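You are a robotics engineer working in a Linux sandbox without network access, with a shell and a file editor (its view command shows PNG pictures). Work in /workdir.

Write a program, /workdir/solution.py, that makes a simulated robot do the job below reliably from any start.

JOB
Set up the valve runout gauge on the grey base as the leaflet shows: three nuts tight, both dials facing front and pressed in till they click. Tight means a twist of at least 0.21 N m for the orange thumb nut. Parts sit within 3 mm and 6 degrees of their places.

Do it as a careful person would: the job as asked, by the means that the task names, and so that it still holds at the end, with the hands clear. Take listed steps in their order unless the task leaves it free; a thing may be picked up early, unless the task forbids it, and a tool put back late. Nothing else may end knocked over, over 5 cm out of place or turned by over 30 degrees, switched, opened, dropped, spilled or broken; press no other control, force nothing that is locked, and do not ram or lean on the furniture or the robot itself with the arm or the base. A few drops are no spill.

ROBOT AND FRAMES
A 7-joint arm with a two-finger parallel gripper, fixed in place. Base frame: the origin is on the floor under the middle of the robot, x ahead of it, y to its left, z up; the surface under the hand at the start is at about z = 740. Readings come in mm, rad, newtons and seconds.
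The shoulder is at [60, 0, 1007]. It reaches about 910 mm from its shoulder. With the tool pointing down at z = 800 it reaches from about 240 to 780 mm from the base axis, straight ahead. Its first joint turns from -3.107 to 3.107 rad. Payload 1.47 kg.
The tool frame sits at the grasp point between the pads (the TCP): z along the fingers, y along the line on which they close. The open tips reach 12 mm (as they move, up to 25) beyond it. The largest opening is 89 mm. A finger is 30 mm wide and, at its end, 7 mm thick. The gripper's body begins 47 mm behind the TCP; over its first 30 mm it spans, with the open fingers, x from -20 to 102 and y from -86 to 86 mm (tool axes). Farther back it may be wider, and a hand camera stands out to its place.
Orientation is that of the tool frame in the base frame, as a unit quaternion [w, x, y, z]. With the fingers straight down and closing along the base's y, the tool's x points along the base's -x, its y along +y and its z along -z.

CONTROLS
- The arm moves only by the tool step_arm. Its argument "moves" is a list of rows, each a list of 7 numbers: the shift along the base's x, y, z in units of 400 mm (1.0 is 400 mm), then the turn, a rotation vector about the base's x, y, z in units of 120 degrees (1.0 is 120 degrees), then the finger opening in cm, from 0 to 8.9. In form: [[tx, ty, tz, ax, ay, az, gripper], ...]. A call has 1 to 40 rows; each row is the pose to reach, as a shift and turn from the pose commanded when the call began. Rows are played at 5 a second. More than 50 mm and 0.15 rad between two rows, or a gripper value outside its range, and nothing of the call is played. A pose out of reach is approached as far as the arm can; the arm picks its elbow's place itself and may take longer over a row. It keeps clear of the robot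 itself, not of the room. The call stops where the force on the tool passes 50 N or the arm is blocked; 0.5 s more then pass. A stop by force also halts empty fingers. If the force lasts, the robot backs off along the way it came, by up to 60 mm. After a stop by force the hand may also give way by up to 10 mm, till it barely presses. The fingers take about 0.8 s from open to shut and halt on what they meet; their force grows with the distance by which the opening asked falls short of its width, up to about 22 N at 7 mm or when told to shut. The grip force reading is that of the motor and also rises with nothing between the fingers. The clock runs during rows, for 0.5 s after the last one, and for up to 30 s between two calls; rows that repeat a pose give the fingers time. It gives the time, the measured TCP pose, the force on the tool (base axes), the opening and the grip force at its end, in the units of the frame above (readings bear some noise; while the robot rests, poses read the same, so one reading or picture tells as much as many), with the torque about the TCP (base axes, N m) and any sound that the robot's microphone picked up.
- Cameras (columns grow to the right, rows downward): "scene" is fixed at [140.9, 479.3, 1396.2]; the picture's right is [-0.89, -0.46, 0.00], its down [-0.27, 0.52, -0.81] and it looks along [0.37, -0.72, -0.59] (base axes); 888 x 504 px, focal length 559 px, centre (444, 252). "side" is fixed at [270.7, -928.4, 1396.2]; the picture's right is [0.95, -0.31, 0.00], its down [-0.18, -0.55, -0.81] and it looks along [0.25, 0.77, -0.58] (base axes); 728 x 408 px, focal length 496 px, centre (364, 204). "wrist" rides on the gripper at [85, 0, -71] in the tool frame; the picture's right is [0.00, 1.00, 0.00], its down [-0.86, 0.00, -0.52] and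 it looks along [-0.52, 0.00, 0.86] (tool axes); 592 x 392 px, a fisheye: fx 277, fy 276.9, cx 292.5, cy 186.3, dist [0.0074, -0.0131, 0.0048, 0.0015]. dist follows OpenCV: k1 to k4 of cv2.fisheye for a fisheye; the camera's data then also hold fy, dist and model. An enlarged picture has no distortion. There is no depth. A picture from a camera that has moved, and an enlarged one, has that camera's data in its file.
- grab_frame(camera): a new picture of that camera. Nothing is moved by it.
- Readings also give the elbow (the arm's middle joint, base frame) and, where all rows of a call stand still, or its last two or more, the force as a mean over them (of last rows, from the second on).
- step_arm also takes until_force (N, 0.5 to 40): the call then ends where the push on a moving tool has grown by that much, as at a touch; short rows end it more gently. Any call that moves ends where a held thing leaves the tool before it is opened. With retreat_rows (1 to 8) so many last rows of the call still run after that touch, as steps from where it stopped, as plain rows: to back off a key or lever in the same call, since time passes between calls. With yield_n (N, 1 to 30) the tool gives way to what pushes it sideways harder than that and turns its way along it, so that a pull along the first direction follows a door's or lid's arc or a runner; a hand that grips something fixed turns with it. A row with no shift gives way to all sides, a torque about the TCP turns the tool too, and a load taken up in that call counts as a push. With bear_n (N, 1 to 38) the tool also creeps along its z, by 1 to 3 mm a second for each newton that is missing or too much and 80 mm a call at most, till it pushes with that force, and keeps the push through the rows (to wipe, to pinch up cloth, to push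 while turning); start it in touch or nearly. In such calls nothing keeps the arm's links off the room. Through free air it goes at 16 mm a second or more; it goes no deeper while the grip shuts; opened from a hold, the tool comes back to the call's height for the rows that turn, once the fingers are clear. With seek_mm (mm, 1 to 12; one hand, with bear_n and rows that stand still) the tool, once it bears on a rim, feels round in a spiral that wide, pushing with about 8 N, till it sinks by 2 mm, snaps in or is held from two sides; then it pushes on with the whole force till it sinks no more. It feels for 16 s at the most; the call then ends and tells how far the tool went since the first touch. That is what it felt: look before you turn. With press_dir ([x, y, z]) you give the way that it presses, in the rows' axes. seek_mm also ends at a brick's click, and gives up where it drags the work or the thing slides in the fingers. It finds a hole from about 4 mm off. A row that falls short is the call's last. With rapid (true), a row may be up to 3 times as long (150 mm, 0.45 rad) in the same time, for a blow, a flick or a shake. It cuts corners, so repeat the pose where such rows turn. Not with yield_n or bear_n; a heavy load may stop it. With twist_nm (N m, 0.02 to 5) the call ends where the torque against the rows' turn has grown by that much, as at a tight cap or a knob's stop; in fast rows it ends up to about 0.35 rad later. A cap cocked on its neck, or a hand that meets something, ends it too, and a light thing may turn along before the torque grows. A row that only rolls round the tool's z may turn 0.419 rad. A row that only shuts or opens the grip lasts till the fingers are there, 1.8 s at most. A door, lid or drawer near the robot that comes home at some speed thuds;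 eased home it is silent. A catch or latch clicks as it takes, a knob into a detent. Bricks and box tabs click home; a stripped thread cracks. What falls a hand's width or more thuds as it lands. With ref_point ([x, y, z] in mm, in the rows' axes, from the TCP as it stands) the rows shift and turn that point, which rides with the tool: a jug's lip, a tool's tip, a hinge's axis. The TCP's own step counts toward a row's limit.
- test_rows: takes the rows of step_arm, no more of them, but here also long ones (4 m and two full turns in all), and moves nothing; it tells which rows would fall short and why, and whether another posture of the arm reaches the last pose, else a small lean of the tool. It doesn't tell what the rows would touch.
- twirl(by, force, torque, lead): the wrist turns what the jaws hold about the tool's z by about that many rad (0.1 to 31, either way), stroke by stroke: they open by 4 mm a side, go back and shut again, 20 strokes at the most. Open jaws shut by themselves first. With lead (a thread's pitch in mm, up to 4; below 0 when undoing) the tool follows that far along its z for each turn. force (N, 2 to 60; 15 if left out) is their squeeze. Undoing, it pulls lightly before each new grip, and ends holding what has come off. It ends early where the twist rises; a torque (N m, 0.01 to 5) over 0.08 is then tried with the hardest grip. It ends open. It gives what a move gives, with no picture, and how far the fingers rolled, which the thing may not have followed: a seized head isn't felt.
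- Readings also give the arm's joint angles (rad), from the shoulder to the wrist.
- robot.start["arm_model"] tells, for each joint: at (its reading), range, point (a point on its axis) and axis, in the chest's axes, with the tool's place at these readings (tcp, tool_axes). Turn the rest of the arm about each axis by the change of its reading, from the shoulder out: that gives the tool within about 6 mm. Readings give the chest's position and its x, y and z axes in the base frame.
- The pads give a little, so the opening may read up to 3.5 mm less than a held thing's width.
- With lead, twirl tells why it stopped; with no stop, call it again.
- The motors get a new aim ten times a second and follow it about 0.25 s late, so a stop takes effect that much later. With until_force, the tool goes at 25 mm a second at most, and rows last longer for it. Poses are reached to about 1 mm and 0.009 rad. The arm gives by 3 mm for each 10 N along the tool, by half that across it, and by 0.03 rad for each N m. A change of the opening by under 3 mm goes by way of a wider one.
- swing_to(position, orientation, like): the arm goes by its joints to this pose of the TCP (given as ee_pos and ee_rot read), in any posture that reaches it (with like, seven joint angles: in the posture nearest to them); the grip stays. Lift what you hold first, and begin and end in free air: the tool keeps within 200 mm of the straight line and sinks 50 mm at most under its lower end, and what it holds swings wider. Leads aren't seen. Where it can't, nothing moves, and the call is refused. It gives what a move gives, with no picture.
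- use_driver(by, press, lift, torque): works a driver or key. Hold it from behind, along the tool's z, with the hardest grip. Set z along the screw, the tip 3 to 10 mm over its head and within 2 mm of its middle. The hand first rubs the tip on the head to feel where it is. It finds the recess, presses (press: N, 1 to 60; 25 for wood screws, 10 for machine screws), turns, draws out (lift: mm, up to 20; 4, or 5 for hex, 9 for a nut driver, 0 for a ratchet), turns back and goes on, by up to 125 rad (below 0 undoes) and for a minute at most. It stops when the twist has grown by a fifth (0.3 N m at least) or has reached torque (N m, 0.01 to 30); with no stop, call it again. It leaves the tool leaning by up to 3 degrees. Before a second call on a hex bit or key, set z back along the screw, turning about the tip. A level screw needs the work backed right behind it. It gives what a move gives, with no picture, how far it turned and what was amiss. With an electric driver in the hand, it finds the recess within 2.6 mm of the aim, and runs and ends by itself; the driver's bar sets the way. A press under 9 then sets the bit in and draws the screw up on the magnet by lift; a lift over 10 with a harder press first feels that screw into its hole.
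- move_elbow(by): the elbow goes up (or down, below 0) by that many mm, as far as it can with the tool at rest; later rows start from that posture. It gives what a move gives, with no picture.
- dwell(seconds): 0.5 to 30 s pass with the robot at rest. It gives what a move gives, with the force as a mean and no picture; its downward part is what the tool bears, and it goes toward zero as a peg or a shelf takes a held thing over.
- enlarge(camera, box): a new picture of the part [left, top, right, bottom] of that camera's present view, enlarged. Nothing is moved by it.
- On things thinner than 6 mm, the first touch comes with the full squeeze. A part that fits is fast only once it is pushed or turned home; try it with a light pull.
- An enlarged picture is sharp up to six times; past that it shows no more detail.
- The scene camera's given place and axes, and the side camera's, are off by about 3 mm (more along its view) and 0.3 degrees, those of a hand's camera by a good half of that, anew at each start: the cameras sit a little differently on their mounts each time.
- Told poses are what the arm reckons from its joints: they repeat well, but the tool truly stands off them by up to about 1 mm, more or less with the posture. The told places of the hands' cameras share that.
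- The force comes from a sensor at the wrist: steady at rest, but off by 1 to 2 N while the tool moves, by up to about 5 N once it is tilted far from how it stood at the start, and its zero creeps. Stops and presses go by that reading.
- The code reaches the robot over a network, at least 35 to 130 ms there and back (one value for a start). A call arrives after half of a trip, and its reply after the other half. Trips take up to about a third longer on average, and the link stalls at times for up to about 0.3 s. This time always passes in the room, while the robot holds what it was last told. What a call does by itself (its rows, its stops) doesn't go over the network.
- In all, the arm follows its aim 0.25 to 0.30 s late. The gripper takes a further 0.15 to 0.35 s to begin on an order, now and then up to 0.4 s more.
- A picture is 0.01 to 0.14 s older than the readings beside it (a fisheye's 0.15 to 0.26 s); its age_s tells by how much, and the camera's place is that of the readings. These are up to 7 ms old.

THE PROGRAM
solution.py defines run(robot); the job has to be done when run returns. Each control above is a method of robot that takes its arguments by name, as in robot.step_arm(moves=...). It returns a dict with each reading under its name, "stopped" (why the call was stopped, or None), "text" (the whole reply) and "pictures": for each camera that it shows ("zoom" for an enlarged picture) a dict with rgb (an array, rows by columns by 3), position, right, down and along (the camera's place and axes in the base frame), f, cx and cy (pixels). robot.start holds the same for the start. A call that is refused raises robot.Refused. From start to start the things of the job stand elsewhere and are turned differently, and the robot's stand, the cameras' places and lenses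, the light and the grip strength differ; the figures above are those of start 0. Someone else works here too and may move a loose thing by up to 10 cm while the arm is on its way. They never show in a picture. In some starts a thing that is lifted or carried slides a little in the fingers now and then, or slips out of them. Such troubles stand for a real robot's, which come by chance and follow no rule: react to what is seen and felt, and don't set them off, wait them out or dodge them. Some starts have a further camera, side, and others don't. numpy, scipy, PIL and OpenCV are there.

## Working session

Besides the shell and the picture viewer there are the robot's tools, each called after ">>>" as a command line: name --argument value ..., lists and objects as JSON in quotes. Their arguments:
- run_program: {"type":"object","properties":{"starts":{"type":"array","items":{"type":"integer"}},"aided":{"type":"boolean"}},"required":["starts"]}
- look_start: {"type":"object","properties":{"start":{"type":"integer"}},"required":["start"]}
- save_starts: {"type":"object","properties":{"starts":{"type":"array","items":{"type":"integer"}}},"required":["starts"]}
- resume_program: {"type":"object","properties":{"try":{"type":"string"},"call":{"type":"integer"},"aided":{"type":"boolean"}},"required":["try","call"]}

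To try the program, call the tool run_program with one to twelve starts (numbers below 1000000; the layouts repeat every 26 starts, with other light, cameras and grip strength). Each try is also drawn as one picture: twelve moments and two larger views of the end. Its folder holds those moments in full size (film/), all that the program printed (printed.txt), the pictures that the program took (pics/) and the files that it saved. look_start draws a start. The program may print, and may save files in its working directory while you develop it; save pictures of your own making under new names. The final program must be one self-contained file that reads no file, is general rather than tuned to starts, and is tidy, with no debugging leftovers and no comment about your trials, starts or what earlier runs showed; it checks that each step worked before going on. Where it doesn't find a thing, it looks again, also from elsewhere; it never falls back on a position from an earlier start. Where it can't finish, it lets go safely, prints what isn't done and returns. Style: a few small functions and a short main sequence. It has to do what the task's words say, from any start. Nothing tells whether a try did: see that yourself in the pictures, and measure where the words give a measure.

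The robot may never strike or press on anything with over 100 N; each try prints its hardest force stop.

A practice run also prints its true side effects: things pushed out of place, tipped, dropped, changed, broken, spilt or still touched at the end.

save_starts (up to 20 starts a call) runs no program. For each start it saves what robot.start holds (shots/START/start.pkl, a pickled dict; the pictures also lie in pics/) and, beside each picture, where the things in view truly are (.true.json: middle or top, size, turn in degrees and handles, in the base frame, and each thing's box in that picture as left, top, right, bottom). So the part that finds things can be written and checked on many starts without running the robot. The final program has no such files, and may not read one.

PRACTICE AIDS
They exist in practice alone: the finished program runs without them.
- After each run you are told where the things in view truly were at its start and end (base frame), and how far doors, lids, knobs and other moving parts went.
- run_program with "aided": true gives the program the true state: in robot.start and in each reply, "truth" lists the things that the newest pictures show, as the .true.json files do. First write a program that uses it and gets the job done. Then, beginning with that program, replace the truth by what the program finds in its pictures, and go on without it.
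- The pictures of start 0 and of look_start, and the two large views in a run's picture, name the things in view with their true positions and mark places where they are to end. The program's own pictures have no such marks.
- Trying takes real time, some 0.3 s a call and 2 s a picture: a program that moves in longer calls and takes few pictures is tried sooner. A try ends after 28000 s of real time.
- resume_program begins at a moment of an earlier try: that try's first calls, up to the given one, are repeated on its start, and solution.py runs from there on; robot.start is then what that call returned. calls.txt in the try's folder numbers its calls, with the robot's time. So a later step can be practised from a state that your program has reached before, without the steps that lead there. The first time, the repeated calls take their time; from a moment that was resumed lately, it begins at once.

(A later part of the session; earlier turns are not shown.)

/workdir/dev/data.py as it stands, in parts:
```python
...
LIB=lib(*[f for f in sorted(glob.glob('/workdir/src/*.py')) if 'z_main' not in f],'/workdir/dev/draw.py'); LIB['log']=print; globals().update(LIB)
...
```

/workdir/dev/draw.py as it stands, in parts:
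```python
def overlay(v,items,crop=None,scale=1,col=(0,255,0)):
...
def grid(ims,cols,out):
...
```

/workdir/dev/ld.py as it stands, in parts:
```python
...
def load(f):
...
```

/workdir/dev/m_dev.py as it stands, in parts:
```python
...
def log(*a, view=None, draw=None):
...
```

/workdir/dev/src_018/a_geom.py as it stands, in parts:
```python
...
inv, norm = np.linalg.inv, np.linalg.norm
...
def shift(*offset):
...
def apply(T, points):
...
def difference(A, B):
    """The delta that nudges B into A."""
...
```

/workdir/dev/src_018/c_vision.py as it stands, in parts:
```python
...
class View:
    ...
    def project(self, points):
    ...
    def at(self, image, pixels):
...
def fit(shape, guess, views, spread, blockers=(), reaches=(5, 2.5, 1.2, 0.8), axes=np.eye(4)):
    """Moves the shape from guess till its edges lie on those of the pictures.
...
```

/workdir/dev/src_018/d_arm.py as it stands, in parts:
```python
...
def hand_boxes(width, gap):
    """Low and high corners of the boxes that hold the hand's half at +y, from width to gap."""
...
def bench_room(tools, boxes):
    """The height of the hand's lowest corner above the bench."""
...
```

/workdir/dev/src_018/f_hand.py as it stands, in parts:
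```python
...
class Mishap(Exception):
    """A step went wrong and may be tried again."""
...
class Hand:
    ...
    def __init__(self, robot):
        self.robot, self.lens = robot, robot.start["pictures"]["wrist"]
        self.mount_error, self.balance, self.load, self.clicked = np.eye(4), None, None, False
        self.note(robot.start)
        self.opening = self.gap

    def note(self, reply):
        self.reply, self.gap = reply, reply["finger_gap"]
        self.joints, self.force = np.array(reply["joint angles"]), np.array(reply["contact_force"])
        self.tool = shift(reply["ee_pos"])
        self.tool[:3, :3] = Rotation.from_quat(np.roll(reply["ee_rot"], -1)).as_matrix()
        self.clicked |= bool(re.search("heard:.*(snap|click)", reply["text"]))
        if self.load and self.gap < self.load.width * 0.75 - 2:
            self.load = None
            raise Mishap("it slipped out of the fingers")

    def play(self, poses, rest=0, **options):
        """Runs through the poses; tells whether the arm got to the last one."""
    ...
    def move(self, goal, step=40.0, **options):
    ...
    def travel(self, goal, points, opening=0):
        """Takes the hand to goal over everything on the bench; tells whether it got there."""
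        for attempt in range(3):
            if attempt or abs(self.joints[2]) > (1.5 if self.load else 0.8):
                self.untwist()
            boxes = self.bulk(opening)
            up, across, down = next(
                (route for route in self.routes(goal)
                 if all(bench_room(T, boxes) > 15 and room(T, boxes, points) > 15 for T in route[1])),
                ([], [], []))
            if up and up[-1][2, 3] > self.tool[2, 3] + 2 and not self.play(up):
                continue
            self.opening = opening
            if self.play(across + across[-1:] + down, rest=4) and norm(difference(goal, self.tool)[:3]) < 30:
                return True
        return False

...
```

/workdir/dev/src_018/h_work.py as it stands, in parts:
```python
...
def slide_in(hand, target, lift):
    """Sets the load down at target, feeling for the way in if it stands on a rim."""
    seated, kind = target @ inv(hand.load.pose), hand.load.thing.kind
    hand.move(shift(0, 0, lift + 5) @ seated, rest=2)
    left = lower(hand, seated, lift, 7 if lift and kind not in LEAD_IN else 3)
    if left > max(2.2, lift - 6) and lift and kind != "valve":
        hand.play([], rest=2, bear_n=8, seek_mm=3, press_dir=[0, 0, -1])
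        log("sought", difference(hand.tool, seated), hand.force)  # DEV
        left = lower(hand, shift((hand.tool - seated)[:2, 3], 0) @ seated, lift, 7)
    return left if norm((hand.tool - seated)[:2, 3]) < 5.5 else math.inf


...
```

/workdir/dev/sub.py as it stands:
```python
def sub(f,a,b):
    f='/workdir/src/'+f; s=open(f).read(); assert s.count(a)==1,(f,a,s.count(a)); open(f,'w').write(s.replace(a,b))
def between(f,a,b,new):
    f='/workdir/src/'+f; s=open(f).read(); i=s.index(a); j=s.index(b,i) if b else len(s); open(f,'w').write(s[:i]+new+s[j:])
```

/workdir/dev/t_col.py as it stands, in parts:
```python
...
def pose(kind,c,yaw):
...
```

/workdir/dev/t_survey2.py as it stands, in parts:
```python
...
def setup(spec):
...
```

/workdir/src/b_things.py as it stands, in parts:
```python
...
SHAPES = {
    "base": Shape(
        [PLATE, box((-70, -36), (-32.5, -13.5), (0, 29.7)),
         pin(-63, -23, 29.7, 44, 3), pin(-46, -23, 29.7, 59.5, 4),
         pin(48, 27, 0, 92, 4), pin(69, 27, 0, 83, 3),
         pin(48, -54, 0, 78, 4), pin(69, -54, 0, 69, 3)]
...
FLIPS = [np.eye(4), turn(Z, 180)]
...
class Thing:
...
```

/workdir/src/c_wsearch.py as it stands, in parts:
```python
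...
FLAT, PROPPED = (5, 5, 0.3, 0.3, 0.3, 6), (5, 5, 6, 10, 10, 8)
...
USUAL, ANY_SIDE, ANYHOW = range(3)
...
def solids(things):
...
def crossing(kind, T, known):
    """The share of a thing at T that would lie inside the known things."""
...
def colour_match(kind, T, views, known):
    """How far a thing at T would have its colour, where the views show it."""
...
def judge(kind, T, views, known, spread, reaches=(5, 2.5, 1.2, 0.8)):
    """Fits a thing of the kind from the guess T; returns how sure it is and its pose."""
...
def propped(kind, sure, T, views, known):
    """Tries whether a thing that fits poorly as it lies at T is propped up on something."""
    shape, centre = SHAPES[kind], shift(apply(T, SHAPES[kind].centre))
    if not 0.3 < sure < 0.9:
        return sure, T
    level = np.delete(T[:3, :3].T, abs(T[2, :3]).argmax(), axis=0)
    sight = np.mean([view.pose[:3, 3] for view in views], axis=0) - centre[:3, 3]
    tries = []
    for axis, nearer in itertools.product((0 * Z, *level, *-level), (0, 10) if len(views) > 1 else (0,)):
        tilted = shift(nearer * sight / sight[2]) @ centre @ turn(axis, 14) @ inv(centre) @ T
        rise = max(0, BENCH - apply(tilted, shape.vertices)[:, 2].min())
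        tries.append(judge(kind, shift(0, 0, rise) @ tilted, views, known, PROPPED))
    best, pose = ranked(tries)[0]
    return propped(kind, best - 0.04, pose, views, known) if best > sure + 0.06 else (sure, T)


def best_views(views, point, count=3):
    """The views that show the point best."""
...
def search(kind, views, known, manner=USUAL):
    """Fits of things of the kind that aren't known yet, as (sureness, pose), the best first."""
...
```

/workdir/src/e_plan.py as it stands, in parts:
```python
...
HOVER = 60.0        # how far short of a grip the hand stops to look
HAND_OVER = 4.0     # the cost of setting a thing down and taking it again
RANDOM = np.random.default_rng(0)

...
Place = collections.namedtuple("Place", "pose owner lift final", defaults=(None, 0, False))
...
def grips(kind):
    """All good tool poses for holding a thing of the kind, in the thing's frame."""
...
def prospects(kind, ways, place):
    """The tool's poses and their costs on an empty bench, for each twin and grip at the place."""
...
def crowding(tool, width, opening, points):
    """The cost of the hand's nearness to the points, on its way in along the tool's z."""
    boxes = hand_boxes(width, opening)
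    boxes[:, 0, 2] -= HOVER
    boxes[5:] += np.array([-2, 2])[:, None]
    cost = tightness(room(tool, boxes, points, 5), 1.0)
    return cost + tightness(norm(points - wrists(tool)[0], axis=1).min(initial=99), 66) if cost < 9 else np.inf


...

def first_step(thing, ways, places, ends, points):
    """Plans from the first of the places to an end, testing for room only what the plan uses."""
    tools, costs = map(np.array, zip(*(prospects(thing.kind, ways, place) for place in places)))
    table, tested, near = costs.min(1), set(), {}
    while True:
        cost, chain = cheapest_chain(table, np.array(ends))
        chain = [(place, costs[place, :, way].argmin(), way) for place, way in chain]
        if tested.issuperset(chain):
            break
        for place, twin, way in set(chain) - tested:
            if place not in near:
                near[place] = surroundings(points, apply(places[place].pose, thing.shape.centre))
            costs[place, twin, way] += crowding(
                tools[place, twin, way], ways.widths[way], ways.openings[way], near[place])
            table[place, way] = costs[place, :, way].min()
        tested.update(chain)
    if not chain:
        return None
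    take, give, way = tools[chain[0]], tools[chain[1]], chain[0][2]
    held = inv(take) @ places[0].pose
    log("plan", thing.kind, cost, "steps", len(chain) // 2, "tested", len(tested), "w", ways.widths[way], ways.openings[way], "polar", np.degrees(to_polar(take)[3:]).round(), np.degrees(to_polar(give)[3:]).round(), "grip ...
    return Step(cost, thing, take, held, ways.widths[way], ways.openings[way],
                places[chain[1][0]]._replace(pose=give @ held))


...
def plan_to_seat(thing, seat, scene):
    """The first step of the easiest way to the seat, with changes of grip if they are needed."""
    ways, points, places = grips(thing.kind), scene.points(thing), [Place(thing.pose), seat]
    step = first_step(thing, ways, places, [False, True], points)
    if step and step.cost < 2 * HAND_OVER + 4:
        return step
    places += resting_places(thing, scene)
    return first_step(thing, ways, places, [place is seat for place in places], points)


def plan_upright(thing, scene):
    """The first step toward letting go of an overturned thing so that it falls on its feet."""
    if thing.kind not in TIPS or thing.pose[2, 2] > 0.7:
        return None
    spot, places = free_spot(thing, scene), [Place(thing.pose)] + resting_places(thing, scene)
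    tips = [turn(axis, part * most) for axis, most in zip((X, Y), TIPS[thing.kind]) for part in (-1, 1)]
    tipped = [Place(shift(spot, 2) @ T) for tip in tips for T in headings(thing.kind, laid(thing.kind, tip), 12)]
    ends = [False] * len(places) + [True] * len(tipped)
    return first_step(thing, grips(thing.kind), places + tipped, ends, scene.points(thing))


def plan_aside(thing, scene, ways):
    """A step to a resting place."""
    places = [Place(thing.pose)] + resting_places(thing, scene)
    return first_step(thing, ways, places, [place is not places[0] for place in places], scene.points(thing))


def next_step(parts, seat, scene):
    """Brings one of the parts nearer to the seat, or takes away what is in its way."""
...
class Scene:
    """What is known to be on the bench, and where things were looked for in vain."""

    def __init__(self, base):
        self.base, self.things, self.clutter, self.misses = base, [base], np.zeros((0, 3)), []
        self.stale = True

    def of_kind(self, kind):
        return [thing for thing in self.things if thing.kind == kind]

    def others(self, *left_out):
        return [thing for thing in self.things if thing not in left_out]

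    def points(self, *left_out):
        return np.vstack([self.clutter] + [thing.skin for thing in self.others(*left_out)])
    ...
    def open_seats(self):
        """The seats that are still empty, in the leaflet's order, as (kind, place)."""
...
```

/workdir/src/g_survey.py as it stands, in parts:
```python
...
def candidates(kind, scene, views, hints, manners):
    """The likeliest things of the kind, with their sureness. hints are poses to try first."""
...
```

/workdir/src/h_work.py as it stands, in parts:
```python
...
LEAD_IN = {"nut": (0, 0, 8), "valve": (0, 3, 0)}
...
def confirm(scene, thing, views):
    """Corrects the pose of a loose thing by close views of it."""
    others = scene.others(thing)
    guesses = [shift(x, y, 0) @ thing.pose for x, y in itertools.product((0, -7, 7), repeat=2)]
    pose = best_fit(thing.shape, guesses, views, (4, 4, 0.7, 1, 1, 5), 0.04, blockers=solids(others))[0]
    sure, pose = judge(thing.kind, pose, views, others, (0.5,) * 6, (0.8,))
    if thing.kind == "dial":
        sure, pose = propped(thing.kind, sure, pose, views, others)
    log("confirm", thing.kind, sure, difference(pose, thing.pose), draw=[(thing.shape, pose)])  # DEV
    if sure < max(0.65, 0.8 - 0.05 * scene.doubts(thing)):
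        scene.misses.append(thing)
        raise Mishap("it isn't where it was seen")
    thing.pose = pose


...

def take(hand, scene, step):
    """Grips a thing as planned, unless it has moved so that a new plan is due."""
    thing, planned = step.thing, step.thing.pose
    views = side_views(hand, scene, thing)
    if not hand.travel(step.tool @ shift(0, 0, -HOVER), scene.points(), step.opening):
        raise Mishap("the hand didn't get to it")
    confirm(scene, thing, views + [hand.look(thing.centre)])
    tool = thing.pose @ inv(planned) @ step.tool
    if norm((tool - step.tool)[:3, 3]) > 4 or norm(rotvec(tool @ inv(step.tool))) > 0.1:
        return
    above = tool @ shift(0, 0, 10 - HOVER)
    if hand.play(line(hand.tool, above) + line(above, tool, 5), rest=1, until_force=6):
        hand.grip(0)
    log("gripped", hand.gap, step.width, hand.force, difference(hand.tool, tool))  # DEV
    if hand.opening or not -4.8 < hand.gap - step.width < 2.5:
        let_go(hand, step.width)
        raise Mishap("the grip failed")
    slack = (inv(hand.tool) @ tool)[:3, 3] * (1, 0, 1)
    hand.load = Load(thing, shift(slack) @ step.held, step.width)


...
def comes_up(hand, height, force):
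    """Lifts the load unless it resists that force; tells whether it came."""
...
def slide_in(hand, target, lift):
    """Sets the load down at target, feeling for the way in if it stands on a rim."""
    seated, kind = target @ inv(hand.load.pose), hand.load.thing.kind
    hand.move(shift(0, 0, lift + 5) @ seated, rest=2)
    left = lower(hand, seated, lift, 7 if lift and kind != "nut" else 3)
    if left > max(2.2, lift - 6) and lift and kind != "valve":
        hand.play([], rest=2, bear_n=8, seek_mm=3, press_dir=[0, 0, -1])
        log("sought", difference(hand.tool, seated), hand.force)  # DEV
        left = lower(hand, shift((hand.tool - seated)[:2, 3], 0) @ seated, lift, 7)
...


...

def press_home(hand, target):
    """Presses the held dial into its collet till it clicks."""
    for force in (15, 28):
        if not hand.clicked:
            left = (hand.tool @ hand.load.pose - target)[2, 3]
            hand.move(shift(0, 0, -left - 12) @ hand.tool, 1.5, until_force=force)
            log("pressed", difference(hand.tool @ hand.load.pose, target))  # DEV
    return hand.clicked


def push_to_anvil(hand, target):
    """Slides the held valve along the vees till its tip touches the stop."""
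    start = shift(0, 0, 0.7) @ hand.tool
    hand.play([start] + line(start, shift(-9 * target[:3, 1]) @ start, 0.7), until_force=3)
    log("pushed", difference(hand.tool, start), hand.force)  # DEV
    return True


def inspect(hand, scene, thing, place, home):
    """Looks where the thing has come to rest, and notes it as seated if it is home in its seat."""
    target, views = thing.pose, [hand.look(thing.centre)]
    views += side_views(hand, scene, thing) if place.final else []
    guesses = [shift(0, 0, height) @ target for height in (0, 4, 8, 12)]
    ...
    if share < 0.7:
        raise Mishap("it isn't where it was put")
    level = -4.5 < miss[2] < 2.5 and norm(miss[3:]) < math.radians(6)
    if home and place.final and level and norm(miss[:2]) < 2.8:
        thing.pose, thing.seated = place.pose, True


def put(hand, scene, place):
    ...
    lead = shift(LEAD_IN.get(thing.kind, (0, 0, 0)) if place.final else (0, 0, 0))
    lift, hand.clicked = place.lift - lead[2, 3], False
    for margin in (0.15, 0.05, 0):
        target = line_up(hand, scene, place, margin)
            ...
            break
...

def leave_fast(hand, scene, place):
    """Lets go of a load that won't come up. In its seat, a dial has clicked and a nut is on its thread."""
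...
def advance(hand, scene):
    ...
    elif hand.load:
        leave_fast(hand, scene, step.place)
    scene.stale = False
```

```bash
cd /workdir/dev; cp -r ../src src_021; python3 - <<'E'
from sub import *
# latch sounds
sub('f_hand.py','''        self.mount_error, self.balance, self.load, self.clicked = np.eye(4), None, None, False
''','''        self.mount_error, self.balance, self.load, self.sound = np.eye(4), None, None, None
''')
sub('f_hand.py','''        self.clicked |= bool(re.search("heard:.*(snap|click)", reply["text"]))
''','''        for heard in re.findall("heard:.*", reply["text"]):
            self.sound = [self.sound, *re.findall("snap|pop", heard)][-1]
''')
between('h_work.py','def press_home','def inspect','''def press_home(hand, target):
    """Presses the held dial into its collet till it clicks, and keeps a light push on it."""
    for force in (15, 28):
        if hand.sound != "snap":
            left = (hand.tool @ hand.load.pose - target)[2, 3]
            hand.move(shift(0, 0, -left - 12) @ hand.tool, 1.5, until_force=force)
            log("pressed", difference(hand.tool @ hand.load.pose, target))  # DEV
    hand.move(shift(0, 0, -1.5) @ hand.tool, 0.5)
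    return hand.sound == "snap"


def push_to_anvil(hand, target):
    """Slides the held valve along the vees till its tip touches the stop."""
    hand.move(shift(0, 0, 0.7) @ hand.tool)
    for force in (3, 5):
        start = hand.tool  # DEV
        hand.move(shift(-7 * target[:3, 1]) @ hand.tool, 0.7, until_force=force)
        log("pushed", difference(hand.tool, start), hand.force)  # DEV
    return True


''')
sub('h_work.py','''7 if lift and kind != "nut" else 3)''','''7 if lift and kind not in LEAD_IN else 3)''')
sub('h_work.py','''    level = -4.5 < miss[2] < 2.5 and norm(miss[3:]) < math.radians(6)
    if home and place.final and level and norm(miss[:2]) < 2.8:
''','''    level = -4.5 < miss[2] < 2.5 and math.degrees(norm(miss[3:])) < (4 if thing.kind == "dial" else 6)
    if home and place.final and level and norm(miss[:2]) < 2.2 and hand.sound != "pop":
''')
sub('h_work.py','''    lift, hand.clicked = place.lift - lead[2, 3], False
''','''    lift, hand.sound = place.lift - lead[2, 3], None
''')
sub('h_work.py','''    if thing.kind == "dial":
        twist, guesses''','''    if thing.kind == "dial" and hand.gap > 30:
        twist, guesses''')
# guarded descent
sub('f_hand.py','''            if self.play(across + across[-1:] + down, rest=4) and norm(difference(goal, self.tool)[:3]) < 30:
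                return True
''','''            high = [T for T in down if bench_room(T, boxes) > 110]
            if (self.play(across + across[-1:] + high) and self.play(down[len(high):], rest=3, until_force=12)
                    and norm(difference(goal, self.tool)[:3]) < 30):
                return True
''')
sub('f_hand.py','''"""Takes the hand to goal over everything on the bench; tells whether it got there."""''','''"""Takes the hand to goal over everything, feeling its way down; tells whether it got there."""''')
# closed fingers count too
sub('e_plan.py','''    """The cost of the hand's nearness to the points, on its way in along the tool's z."""
    boxes = hand_boxes(width, opening)
    boxes[:, 0, 2] -= HOVER
''','''    """The cost of the hand's nearness to the points, as it comes in along the tool's z and shuts."""
    boxes = hand_boxes(width, opening)
    boxes[:, 0] -= (0, (opening - width) / 2, HOVER)
''')
E
python3 shown.py 021_start54 256 021_start58 83 ; cp /tmp/a.png /tmp/b.png; cat > /tmp/x.py <<'E'
from t_survey2 import *
r,scene,vs=setup('021_start53:10:46:1'); ims=[]
for t in scene.of_kind('rest'):
    for v in best_views(vs,t.centre,3): ims.append(overlay(v,[(t.shape,t.pose)],crop=(500,400),scale=2))
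grid(ims,3,'/tmp/a.png')
a=cv2.imread('/tmp/a.png'); b=cv2.imread('/tmp/b.png'); b=np.pad(b,((0,0),(0,a.shape[1]-b.shape[1]),(0,0))); cv2.imwrite('/tmp/a.png',np.vstack([a,b]))
E
cp /tmp/x.py t_x.py; python3 t_x.py
```

```text
(no output)
```

View /tmp/a.png

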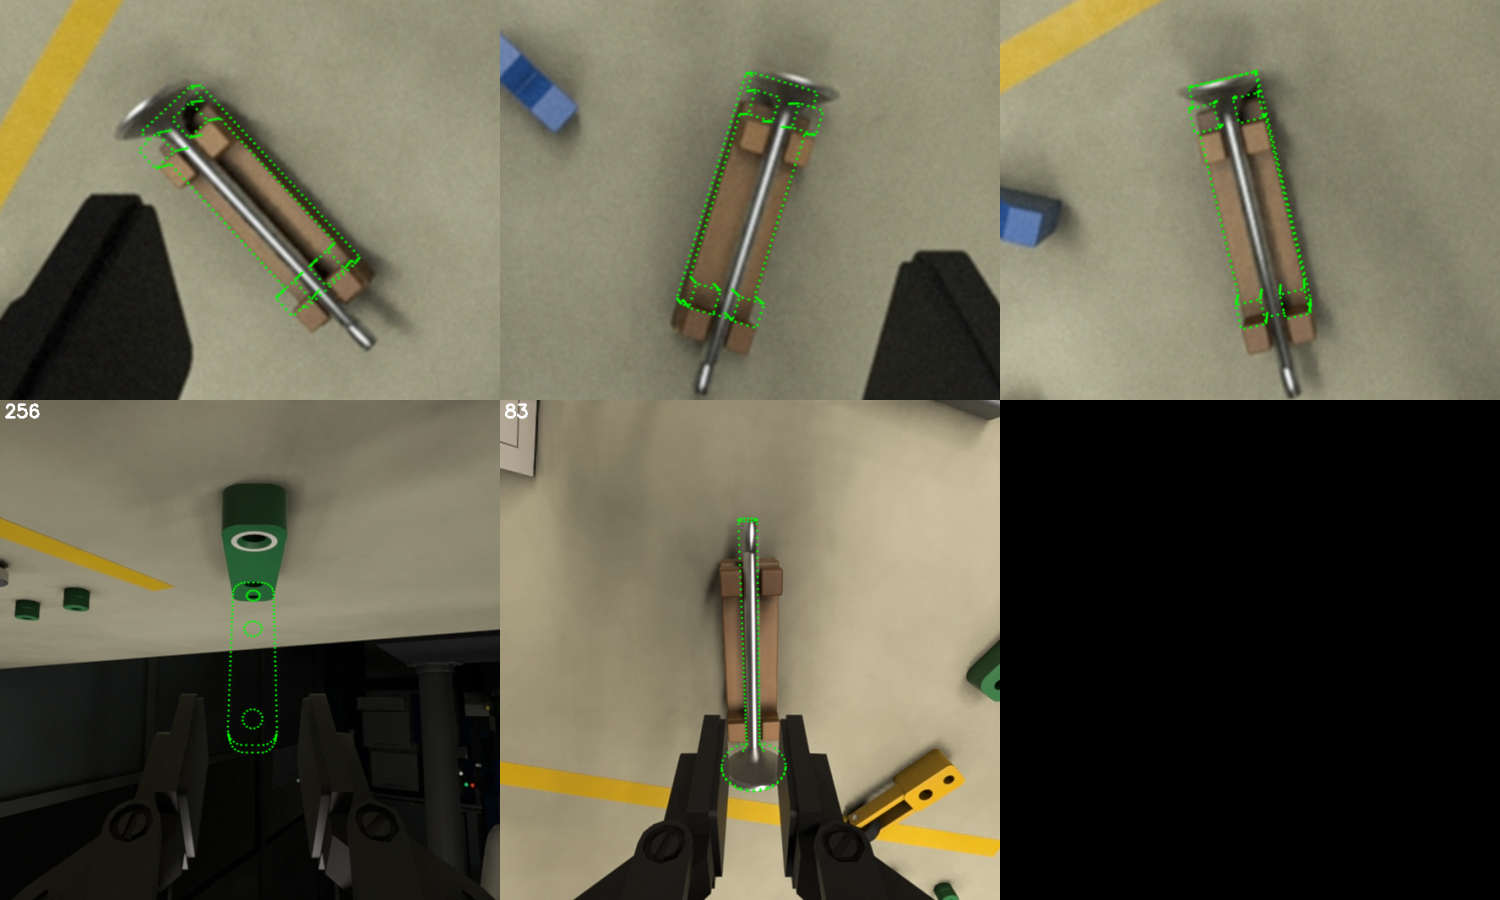

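```bash
cd /workdir/dev; python3 - <<'E'
from sub import *
sub('c_wsearch.py','''    """Tries whether a thing that fits poorly as it lies at T is propped up on something."""
    shape, centre = SHAPES[kind], shift(apply(T, SHAPES[kind].centre))
''','''    """Tries whether a thing that fits poorly at T lies a little aside or is propped up."""
    shape, centre = SHAPES[kind], shift(apply(T, SHAPES[kind].centre))
''')
sub('c_wsearch.py','''    tries = []
    for axis, nearer''','''    tries = [judge(kind, shift(9 * axis) @ T, views, known, FLAT) for axis in (*level, *-level)]
    for axis, nearer''')
E
cat > t_x.py <<'E'
from t_survey2 import *
for spec in '021_start53:10:30:1','021_start54:10:28:1','021_start58:10:30:1','021_start64:10:29:1':
    r,scene,vs=setup(spec); print(spec,'was',[(t.pose[:3,3].round(1),t.pose[:2,0].round(2)) for t in scene.of_kind('rest')],REST[int(spec[9:11])%26])
    scene.things=[t for t in scene.things if t.kind in('base','leaflet','holder')]
    for s,t in candidates('rest',scene,vs,[],(USUAL,ANY_SIDE)): print('   %.2f'%s,t.pose[:3,3].round(1),t.pose[:2,0].round(2),t.pose[2,:3].round(2))
r,scene,vs=setup('021_start58:80:83:3'); t=scene.of_kind('valve')[0]; T=r.V[83]['draw'][0][2]; o=scene.others(t)
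print(len(vs),fit(t.shape,T,vs,(0.5,)*6,solids(o),(0.8,))[1],colour_match('valve',T,vs,o),crossing('valve',T,o))
E
time python3 t_x.py
```

```text
021_start53:10:30:1 was [(array([656.9, 137.1, 740. ]), array([ 0.96, -0.29]))] (654, 125, -17)
   0.71 [655.8 135.5 740. ] [ 0.95 -0.3 ] [-0.  0.  1.]
021_start54:10:28:1 was [(array([630. , 149.3, 740.3]), array([-0.98,  0.2 ]))] (631, 154, -11)
   0.84 [631.8 154.2 741. ] [ 0.98 -0.19] [ 0.05 -0.    1.  ]
021_start58:10:30:1 was [(array([680.6, 163. , 750.2]), array([0.96, 0.28]))] (679, 172, 16)
   0.85 [678.3 170.7 739.9] [0.96 0.27] [-0. -0.  1.]
021_start64:10:29:1 was [(array([657.3, 227.4, 740.1]), array([ 0.91, -0.41]))] (656, 227, -24)
   0.82 [657.4 227.6 740. ] [ 0.91 -0.41] [-0. -0.  1.]
2 0.7162126974465056 1 0.0
real	0m23.202s
user	0m23.957s
sys	0m0.132s
```

```bash
cd /workdir/dev; cat > t_x.py <<'E'
from t_survey2 import *
r,scene,vs=setup('021_start53:10:30:1'); T=scene.of_kind('rest')[0].pose; valve=scene.of_kind('valve')
scene.things=[t for t in scene.things if t.kind in('base','leaflet','holder')]
near=best_views(vs,T[:3,3])
for known in (scene.things,scene.things+valve):
  for flip in FLIPS:
    for d in (-15,-12,-9,-6,0):
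        s,P=judge('rest',T@shift(0,d,0)@flip,near,known,FLAT); print(d,'%.2f'%s,P[:3,3].round(1),'%.2f'%colour_match('rest',P,near,known),end=' | ')
    print()
print([(round(s,2),P[:3,3].round()) for s,P in search('rest',vs,scene.things)])
v=near[-1]; px=v.project(apply(T,[(8,-20,12),(8,0,12),(-8,-20,12),(9,-55,27)]))[0]; print(v.at(v.hsv,px))
E
time python3 t_x.py
```

```text
-15 0.74 [653.4 126.9 739.9] 1.00 | -12 0.75 [653.5 127.  739.9] 1.00 | -9 0.75 [653.5 127.1 740. ] 1.00 | -6 0.71 [654.3 129.7 740.1] 1.00 | 0 0.72 [655.8 135.6 740. ] 1.00 | 
-15 0.71 [652.1 122.8 740. ] 1.00 | -12 0.70 [652.9 125.6 740. ] 1.00 | -9 0.70 [654.2 130.3 740. ] 1.00 | -6 0.70 [654.4 131.4 740. ] 1.00 | 0 0.67 [655.5 135.  740. ] 1.00 | 
-15 0.74 [653.4 126.9 739.9] 1.00 | -12 0.75 [653.5 127.  739.9] 1.00 | -9 0.74 [653.5 127.1 739.9] 1.00 | -6 0.74 [653.8 128.  740. ] 1.00 | 0 0.68 [655.9 135.9 740. ] 1.00 | 
-15 0.70 [652.  122.7 740. ] 1.00 | -12 0.69 [653. 126. 740.] 1.00 | -9 0.71 [654.3 131.  740. ] 1.00 | -6 0.70 [654.5 131.8 740. ] 1.00 | 0 0.59 [655.5 134.8 740. ] 1.00 | 
[(np.float64(0.71), array([656., 136., 740.])), (np.float64(0.66), array([643., 435., 740.])), (np.float64(0.65), array([657., 132., 740.])), (np.float64(0.65), array([647., 435., 740.])), (np.float64(0.64), array([657., 121., 740.])), (np.float64(0.62), array([652., 115., 740.])), (np.float64(0.61), array([ 544., -497.,  740.])), (np.float64(0.6), array([658., 121., 740.])), (np.float64(0.57), array([ 543., -576.,  740.])), (np.float64(0.57), array([661., 122., 740.])), (np.float64(0.53), array([ 547., -529.,  740.])), (np.float64(0.51), array([ 543., -584.,  740.]))]
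[[30.738922    0.40019074  0.87175405]
 [31.177872    0.39960483  0.8235722 ]
 [30.445953    0.3880752   0.91516834]
 [27.533676    0.38145754  0.82093436]]
real	0m3.554s
user	0m3.741s
sys	0m0.116s
```

```bash
cd /workdir/dev; python3 - <<'E'
from sub import *
sub('e_plan.py','''def first_step(thing, ways, places, ends, points):
    """Plans from the first of the places to an end, testing for room only what the plan uses."""
    tools, costs = map(np.array, zip(*(prospects(thing.kind, ways, place) for place in places)))
    table, tested, near = costs.min(1), set(), {}
''','''def first_step(thing, ways, places, ends, scene):
    """Plans from the first of the places to an end, testing for room only what the plan uses."""
    tools, costs = map(np.array, zip(*(prospects(thing.kind, ways, place) for place in places)))
    for snag in scene.snags:
        costs += SNAG * (abs(tools - snag) < (0.3, 0.3, 0.3, 15)).all((-2, -1))
    table, points, tested, near = costs.min(1), scene.points(thing), set(), {}
''')
sub('e_plan.py','''RANDOM = np''','''SNAG = 2.5          # the cost of a pose of the tool in which something has gone wrong
RANDOM = np''')
sub('e_plan.py','''    ways, points, places = grips(thing.kind), scene.points(thing), [Place(thing.pose), seat]
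    step = first_step(thing, ways, places, [False, True], points)''','''    ways, places = grips(thing.kind), [Place(thing.pose), seat]
    step = first_step(thing, ways, places, [False, True], scene)''')
sub('e_plan.py','''[place is seat for place in places], points)''','''[place is seat for place in places], scene)''')
sub('e_plan.py','''places + tipped, ends, scene.points(thing))''','''places + tipped, ends, scene)''')
sub('e_plan.py','''for place in places], scene.points(thing))''','''for place in places], scene)''')
sub('e_plan.py','''    """What is known to be on the bench, and where things were looked for in vain."""

    def __init__(self, base):
        self.base, self.things, self.clutter, self.misses = base, [base], np.zeros((0, 3)), []
        self.stale = True
''','''    """What is known to be on the bench, where things were sought in vain and where steps failed."""

    def __init__(self, base):
        self.base, self.things, self.clutter = base, [base], np.zeros((0, 3))
        self.stale, self.misses, self.snags = True, [], []
''')
sub('h_work.py','''    take(hand, scene, step)
    if hand.load and comes_up(hand, 48, 15):
''','''    scene.snags.append(step.tool)
    take(hand, scene, step)
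    scene.snags[-1] = step.place.pose @ inv(step.held)
    if hand.load and comes_up(hand, 48, 15):
''')
sub('h_work.py','''        leave_fast(hand, scene, step.place)
    scene.stale = False
''','''        leave_fast(hand, scene, step.place)
    scene.snags.pop()
    scene.stale = False
''')
E
cd ..; grep -c "out of reach" runs/02*/log.txt | tr '\n' ' '; echo; grep -h "out of reach" runs/02*/log.txt | sed 's/stops so far: 1, the hardest at 50 N//; s/ T \[[^]]*\]//; s/ F \[[^]]*\]//; s/out of reach, approached as far as the arm can//; s/(1 is at the shoulder)//' | cut -c1-210 | head -60; grep -c swing_to runs/02*/log.txt | tr '\n' ' '
```

```text
runs/020_start26/log.txt:6 runs/020_start28/log.txt:0 runs/020_start29/log.txt:0 runs/020_start30/log.txt:0 runs/020_start31/log.txt:0 runs/020_start33/log.txt:0 runs/020_start35/log.txt:0 runs/020_start36/log.txt:0 runs/020_start37/log.txt:0 runs/020_start38/log.txt:0 runs/021_start2/log.txt:0 runs/021_start33/log.txt:0 runs/021_start37/log.txt:0 runs/021_start53/log.txt:0 runs/021_start54/log.txt:0 runs/021_start56/log.txt:0 runs/021_start58/log.txt:0 runs/021_start59/log.txt:0 runs/021_start60/log.txt:0 runs/021_start61/log.txt:0 runs/021_start63/log.txt:0 runs/021_start64/log.txt:0 
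339    . step_arm 21  t 1212.40 [535.9, -342.3, 893.1] gap 40.90 q [-0.6  1.1  0.7  0.8  1.9 -1.5 -3.1] : row 9 (row 9: joint 7 at its end ; short by 5.0 mm and 0.105 rad)
340    . step_arm 5  t 1213.30 [534.6, -341.9, 917.7] gap 40.90 q [-0.7  1.2  1.1  0.8  1.6 -1.7 -3.1] : row 1 (row 1: joint 6, 7 at its end ; short by 11.0 mm and 0.0 rad)
341    . step_arm 14  t 1214.20 [534.0, -341.2, 917.3] gap 40.90 q [-0.7  1.2  1.1  0.8  1.7 -1.7 -3.1] : row 1 (row 1: joint 6, 7 at its end ; short by 6.0 mm and 0.122 rad)
342    . step_arm 4  t 1215.00 [532.4, -340.8, 927.0] gap 40.90 q [-0.7  1.2  1.1  0.8  1.7 -1.7 -3.1] : row 1 (row 1: joint 6, 7 at its end ; short by 32.0 mm and 0.0 rad)
343    . step_arm 14  t 1215.80 [531.7, -340.3, 927.0] gap 40.90 q [-0.7  1.2  1.1  0.8  1.7 -1.7 -3.1] : row 1 (row 1: joint 6, 7 at its end ; short by 6.0 mm and 0.122 rad)
348    . step_arm 4  t 1229.20 [520.1, 48.5, 994.6] gap 52.10 q [ 0.6  0.9 -0.6  0.9  3.1 -1.7 -2.9] : row 4 (row 4: joint 5, 6 at its end ; short by 11.0 mm and 0.0 rad)
runs/020_start26/log.txt:3 runs/020_start28/log.txt:5 runs/020_start29/log.txt:2 runs/020_start30/log.txt:5 runs/020_start31/log.txt:2 runs/020_start33/log.txt:10 runs/020_start35/log.txt:3 runs/020_start36/log.txt:1 runs/020_start37/log.txt:4 runs/020_start38/log.txt:1 runs/021_start2/log.txt:3 runs/021_start33/log.txt:1 runs/021_start37/log.txt:4 runs/021_start53/log.txt:2 runs/021_start54/log.txt:4 runs/021_start56/log.txt:1 runs/021_start58/log.txt:1 runs/021_start59/log.txt:1 runs/021_start60/log.txt:3 runs/021_start61/log.txt:2 runs/021_start63/log.txt:6 runs/021_start64/log.txt:2 
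```

```bash
cd /workdir; cat > dev/x_drop2.py <<'E'


# ---- dev: lets go of parts at a random moment of a carry
_line_up, _rng, _left = line_up, np.random.default_rng(), [4]
def line_up(hand, scene, place, margin):
    if _left[0] and margin > 0.1 and _rng.random() < 0.2:
        play = hand.play
        def leaky(poses, rest=0, **k):
            poses = list(poses)
            if len(poses) < 8 or k: return play(poses, rest, **k)
            if len(poses) > 36: play(poses[:-30]); poses = poses[-30:]
            cut = int(_rng.integers(0, len(poses) - 2)); poses = (poses + poses[-1:] * 3)[:cut + 6]
            scale = np.repeat([400, math.radians(120)], 3); w = hand.load.width
            rows = [[*map(float, difference(T, hand.tool) / scale), 0 if i < cut else min(w + 14, 89) / 10] for i, T in enumerate(poses)]
            hand.load = None; del hand.play; _left[0] -= 1
            hand.note(hand.robot.step_arm(moves=rows)); hand.opening = min(w + 14, 89)
            raise Mishap('DROPPED ON PURPOSE')
        hand.play = leaky
    try: return _line_up(hand, scene, place, margin)
    finally: hand.__dict__.pop('play', None)
E
python3 dev/build.py dev extra=dev/x_drop2.py; cat > dev/t_plan.py <<'E'
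# plans every seat of the first scene of some runs (nothing is moved)
from shown import *
LIB['log']=lambda *a: None
for name in sys.argv[1:]:
    S=pickle.load(open(glob.glob(f'/workdir/runs/{name}*')[0]+'/states.pkl','rb'))[1]
    things=[Thing(k,T) for k,T,_ in S['things']]
    for t,s in zip(things,S['things']): t.seated=s[2]
    scene=Scene(things[0]); scene.things,scene.clutter=things,S['clutter']; out=[]; t0=time.time()
    while seats:=scene.open_seats():
        kind,seat=seats[0]; parts=[t for t in scene.of_kind(kind) if not t.seated]
        step=next_step(parts,seat,scene); out.append('%s %s'%(kind,'%.0f'%step.cost if step else 'NONE'))
        t=step.thing if step and step.thing.kind==kind else parts[0]; t.pose,t.seated=seat.pose,True
    print(name,', '.join(out),round(time.time()-t0),flush=True)
E
cd dev; python3 t_plan.py 021_start59 021_start63 021_start64 021_start60 021_start56 020_start26 020_start36
```

```text
021_start59 vee 6, vee 5, valve 6, roller 6, nut 7, black 8, brass 8, arm 6, arm 6, nut 8, nut 16, dial 8, dial 11 10
021_start63 stop 6, vee 6, vee 6, valve 6, roller 15, nut 7, black 8, brass 7, arm 6, arm 6, nut 7, nut 17, dial 11, dial 24 4
021_start64 vee 6, vee 16, valve 6, roller 6, nut 7, black 8, brass 7, arm 6, arm 6, nut 7, nut 8, dial 12, dial 16 4
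021_start60 vee 6, vee 6, valve 7, roller 6, nut 7, black 8, brass 8, arm 6, arm 7, nut 7, nut 16, dial 11, dial 19 3
021_start56 vee 6, vee 5, valve 11, roller 6, nut 7, black 8, brass 8, arm 6, arm 6, nut 8, nut 16, dial 12, dial 12 3
020_start26 vee 6, vee 5, valve 6, roller 6, nut 8, black 11, brass 8, arm 6, arm 6, nut 18, nut 18, dial 11, dial 22 3
020_start36 stop 6, vee 6, vee 11, valve NONE, roller 6, nut 7, black 8, brass 7, arm 6, arm 7, nut 7, nut 16, dial 11, dial 21 6
```

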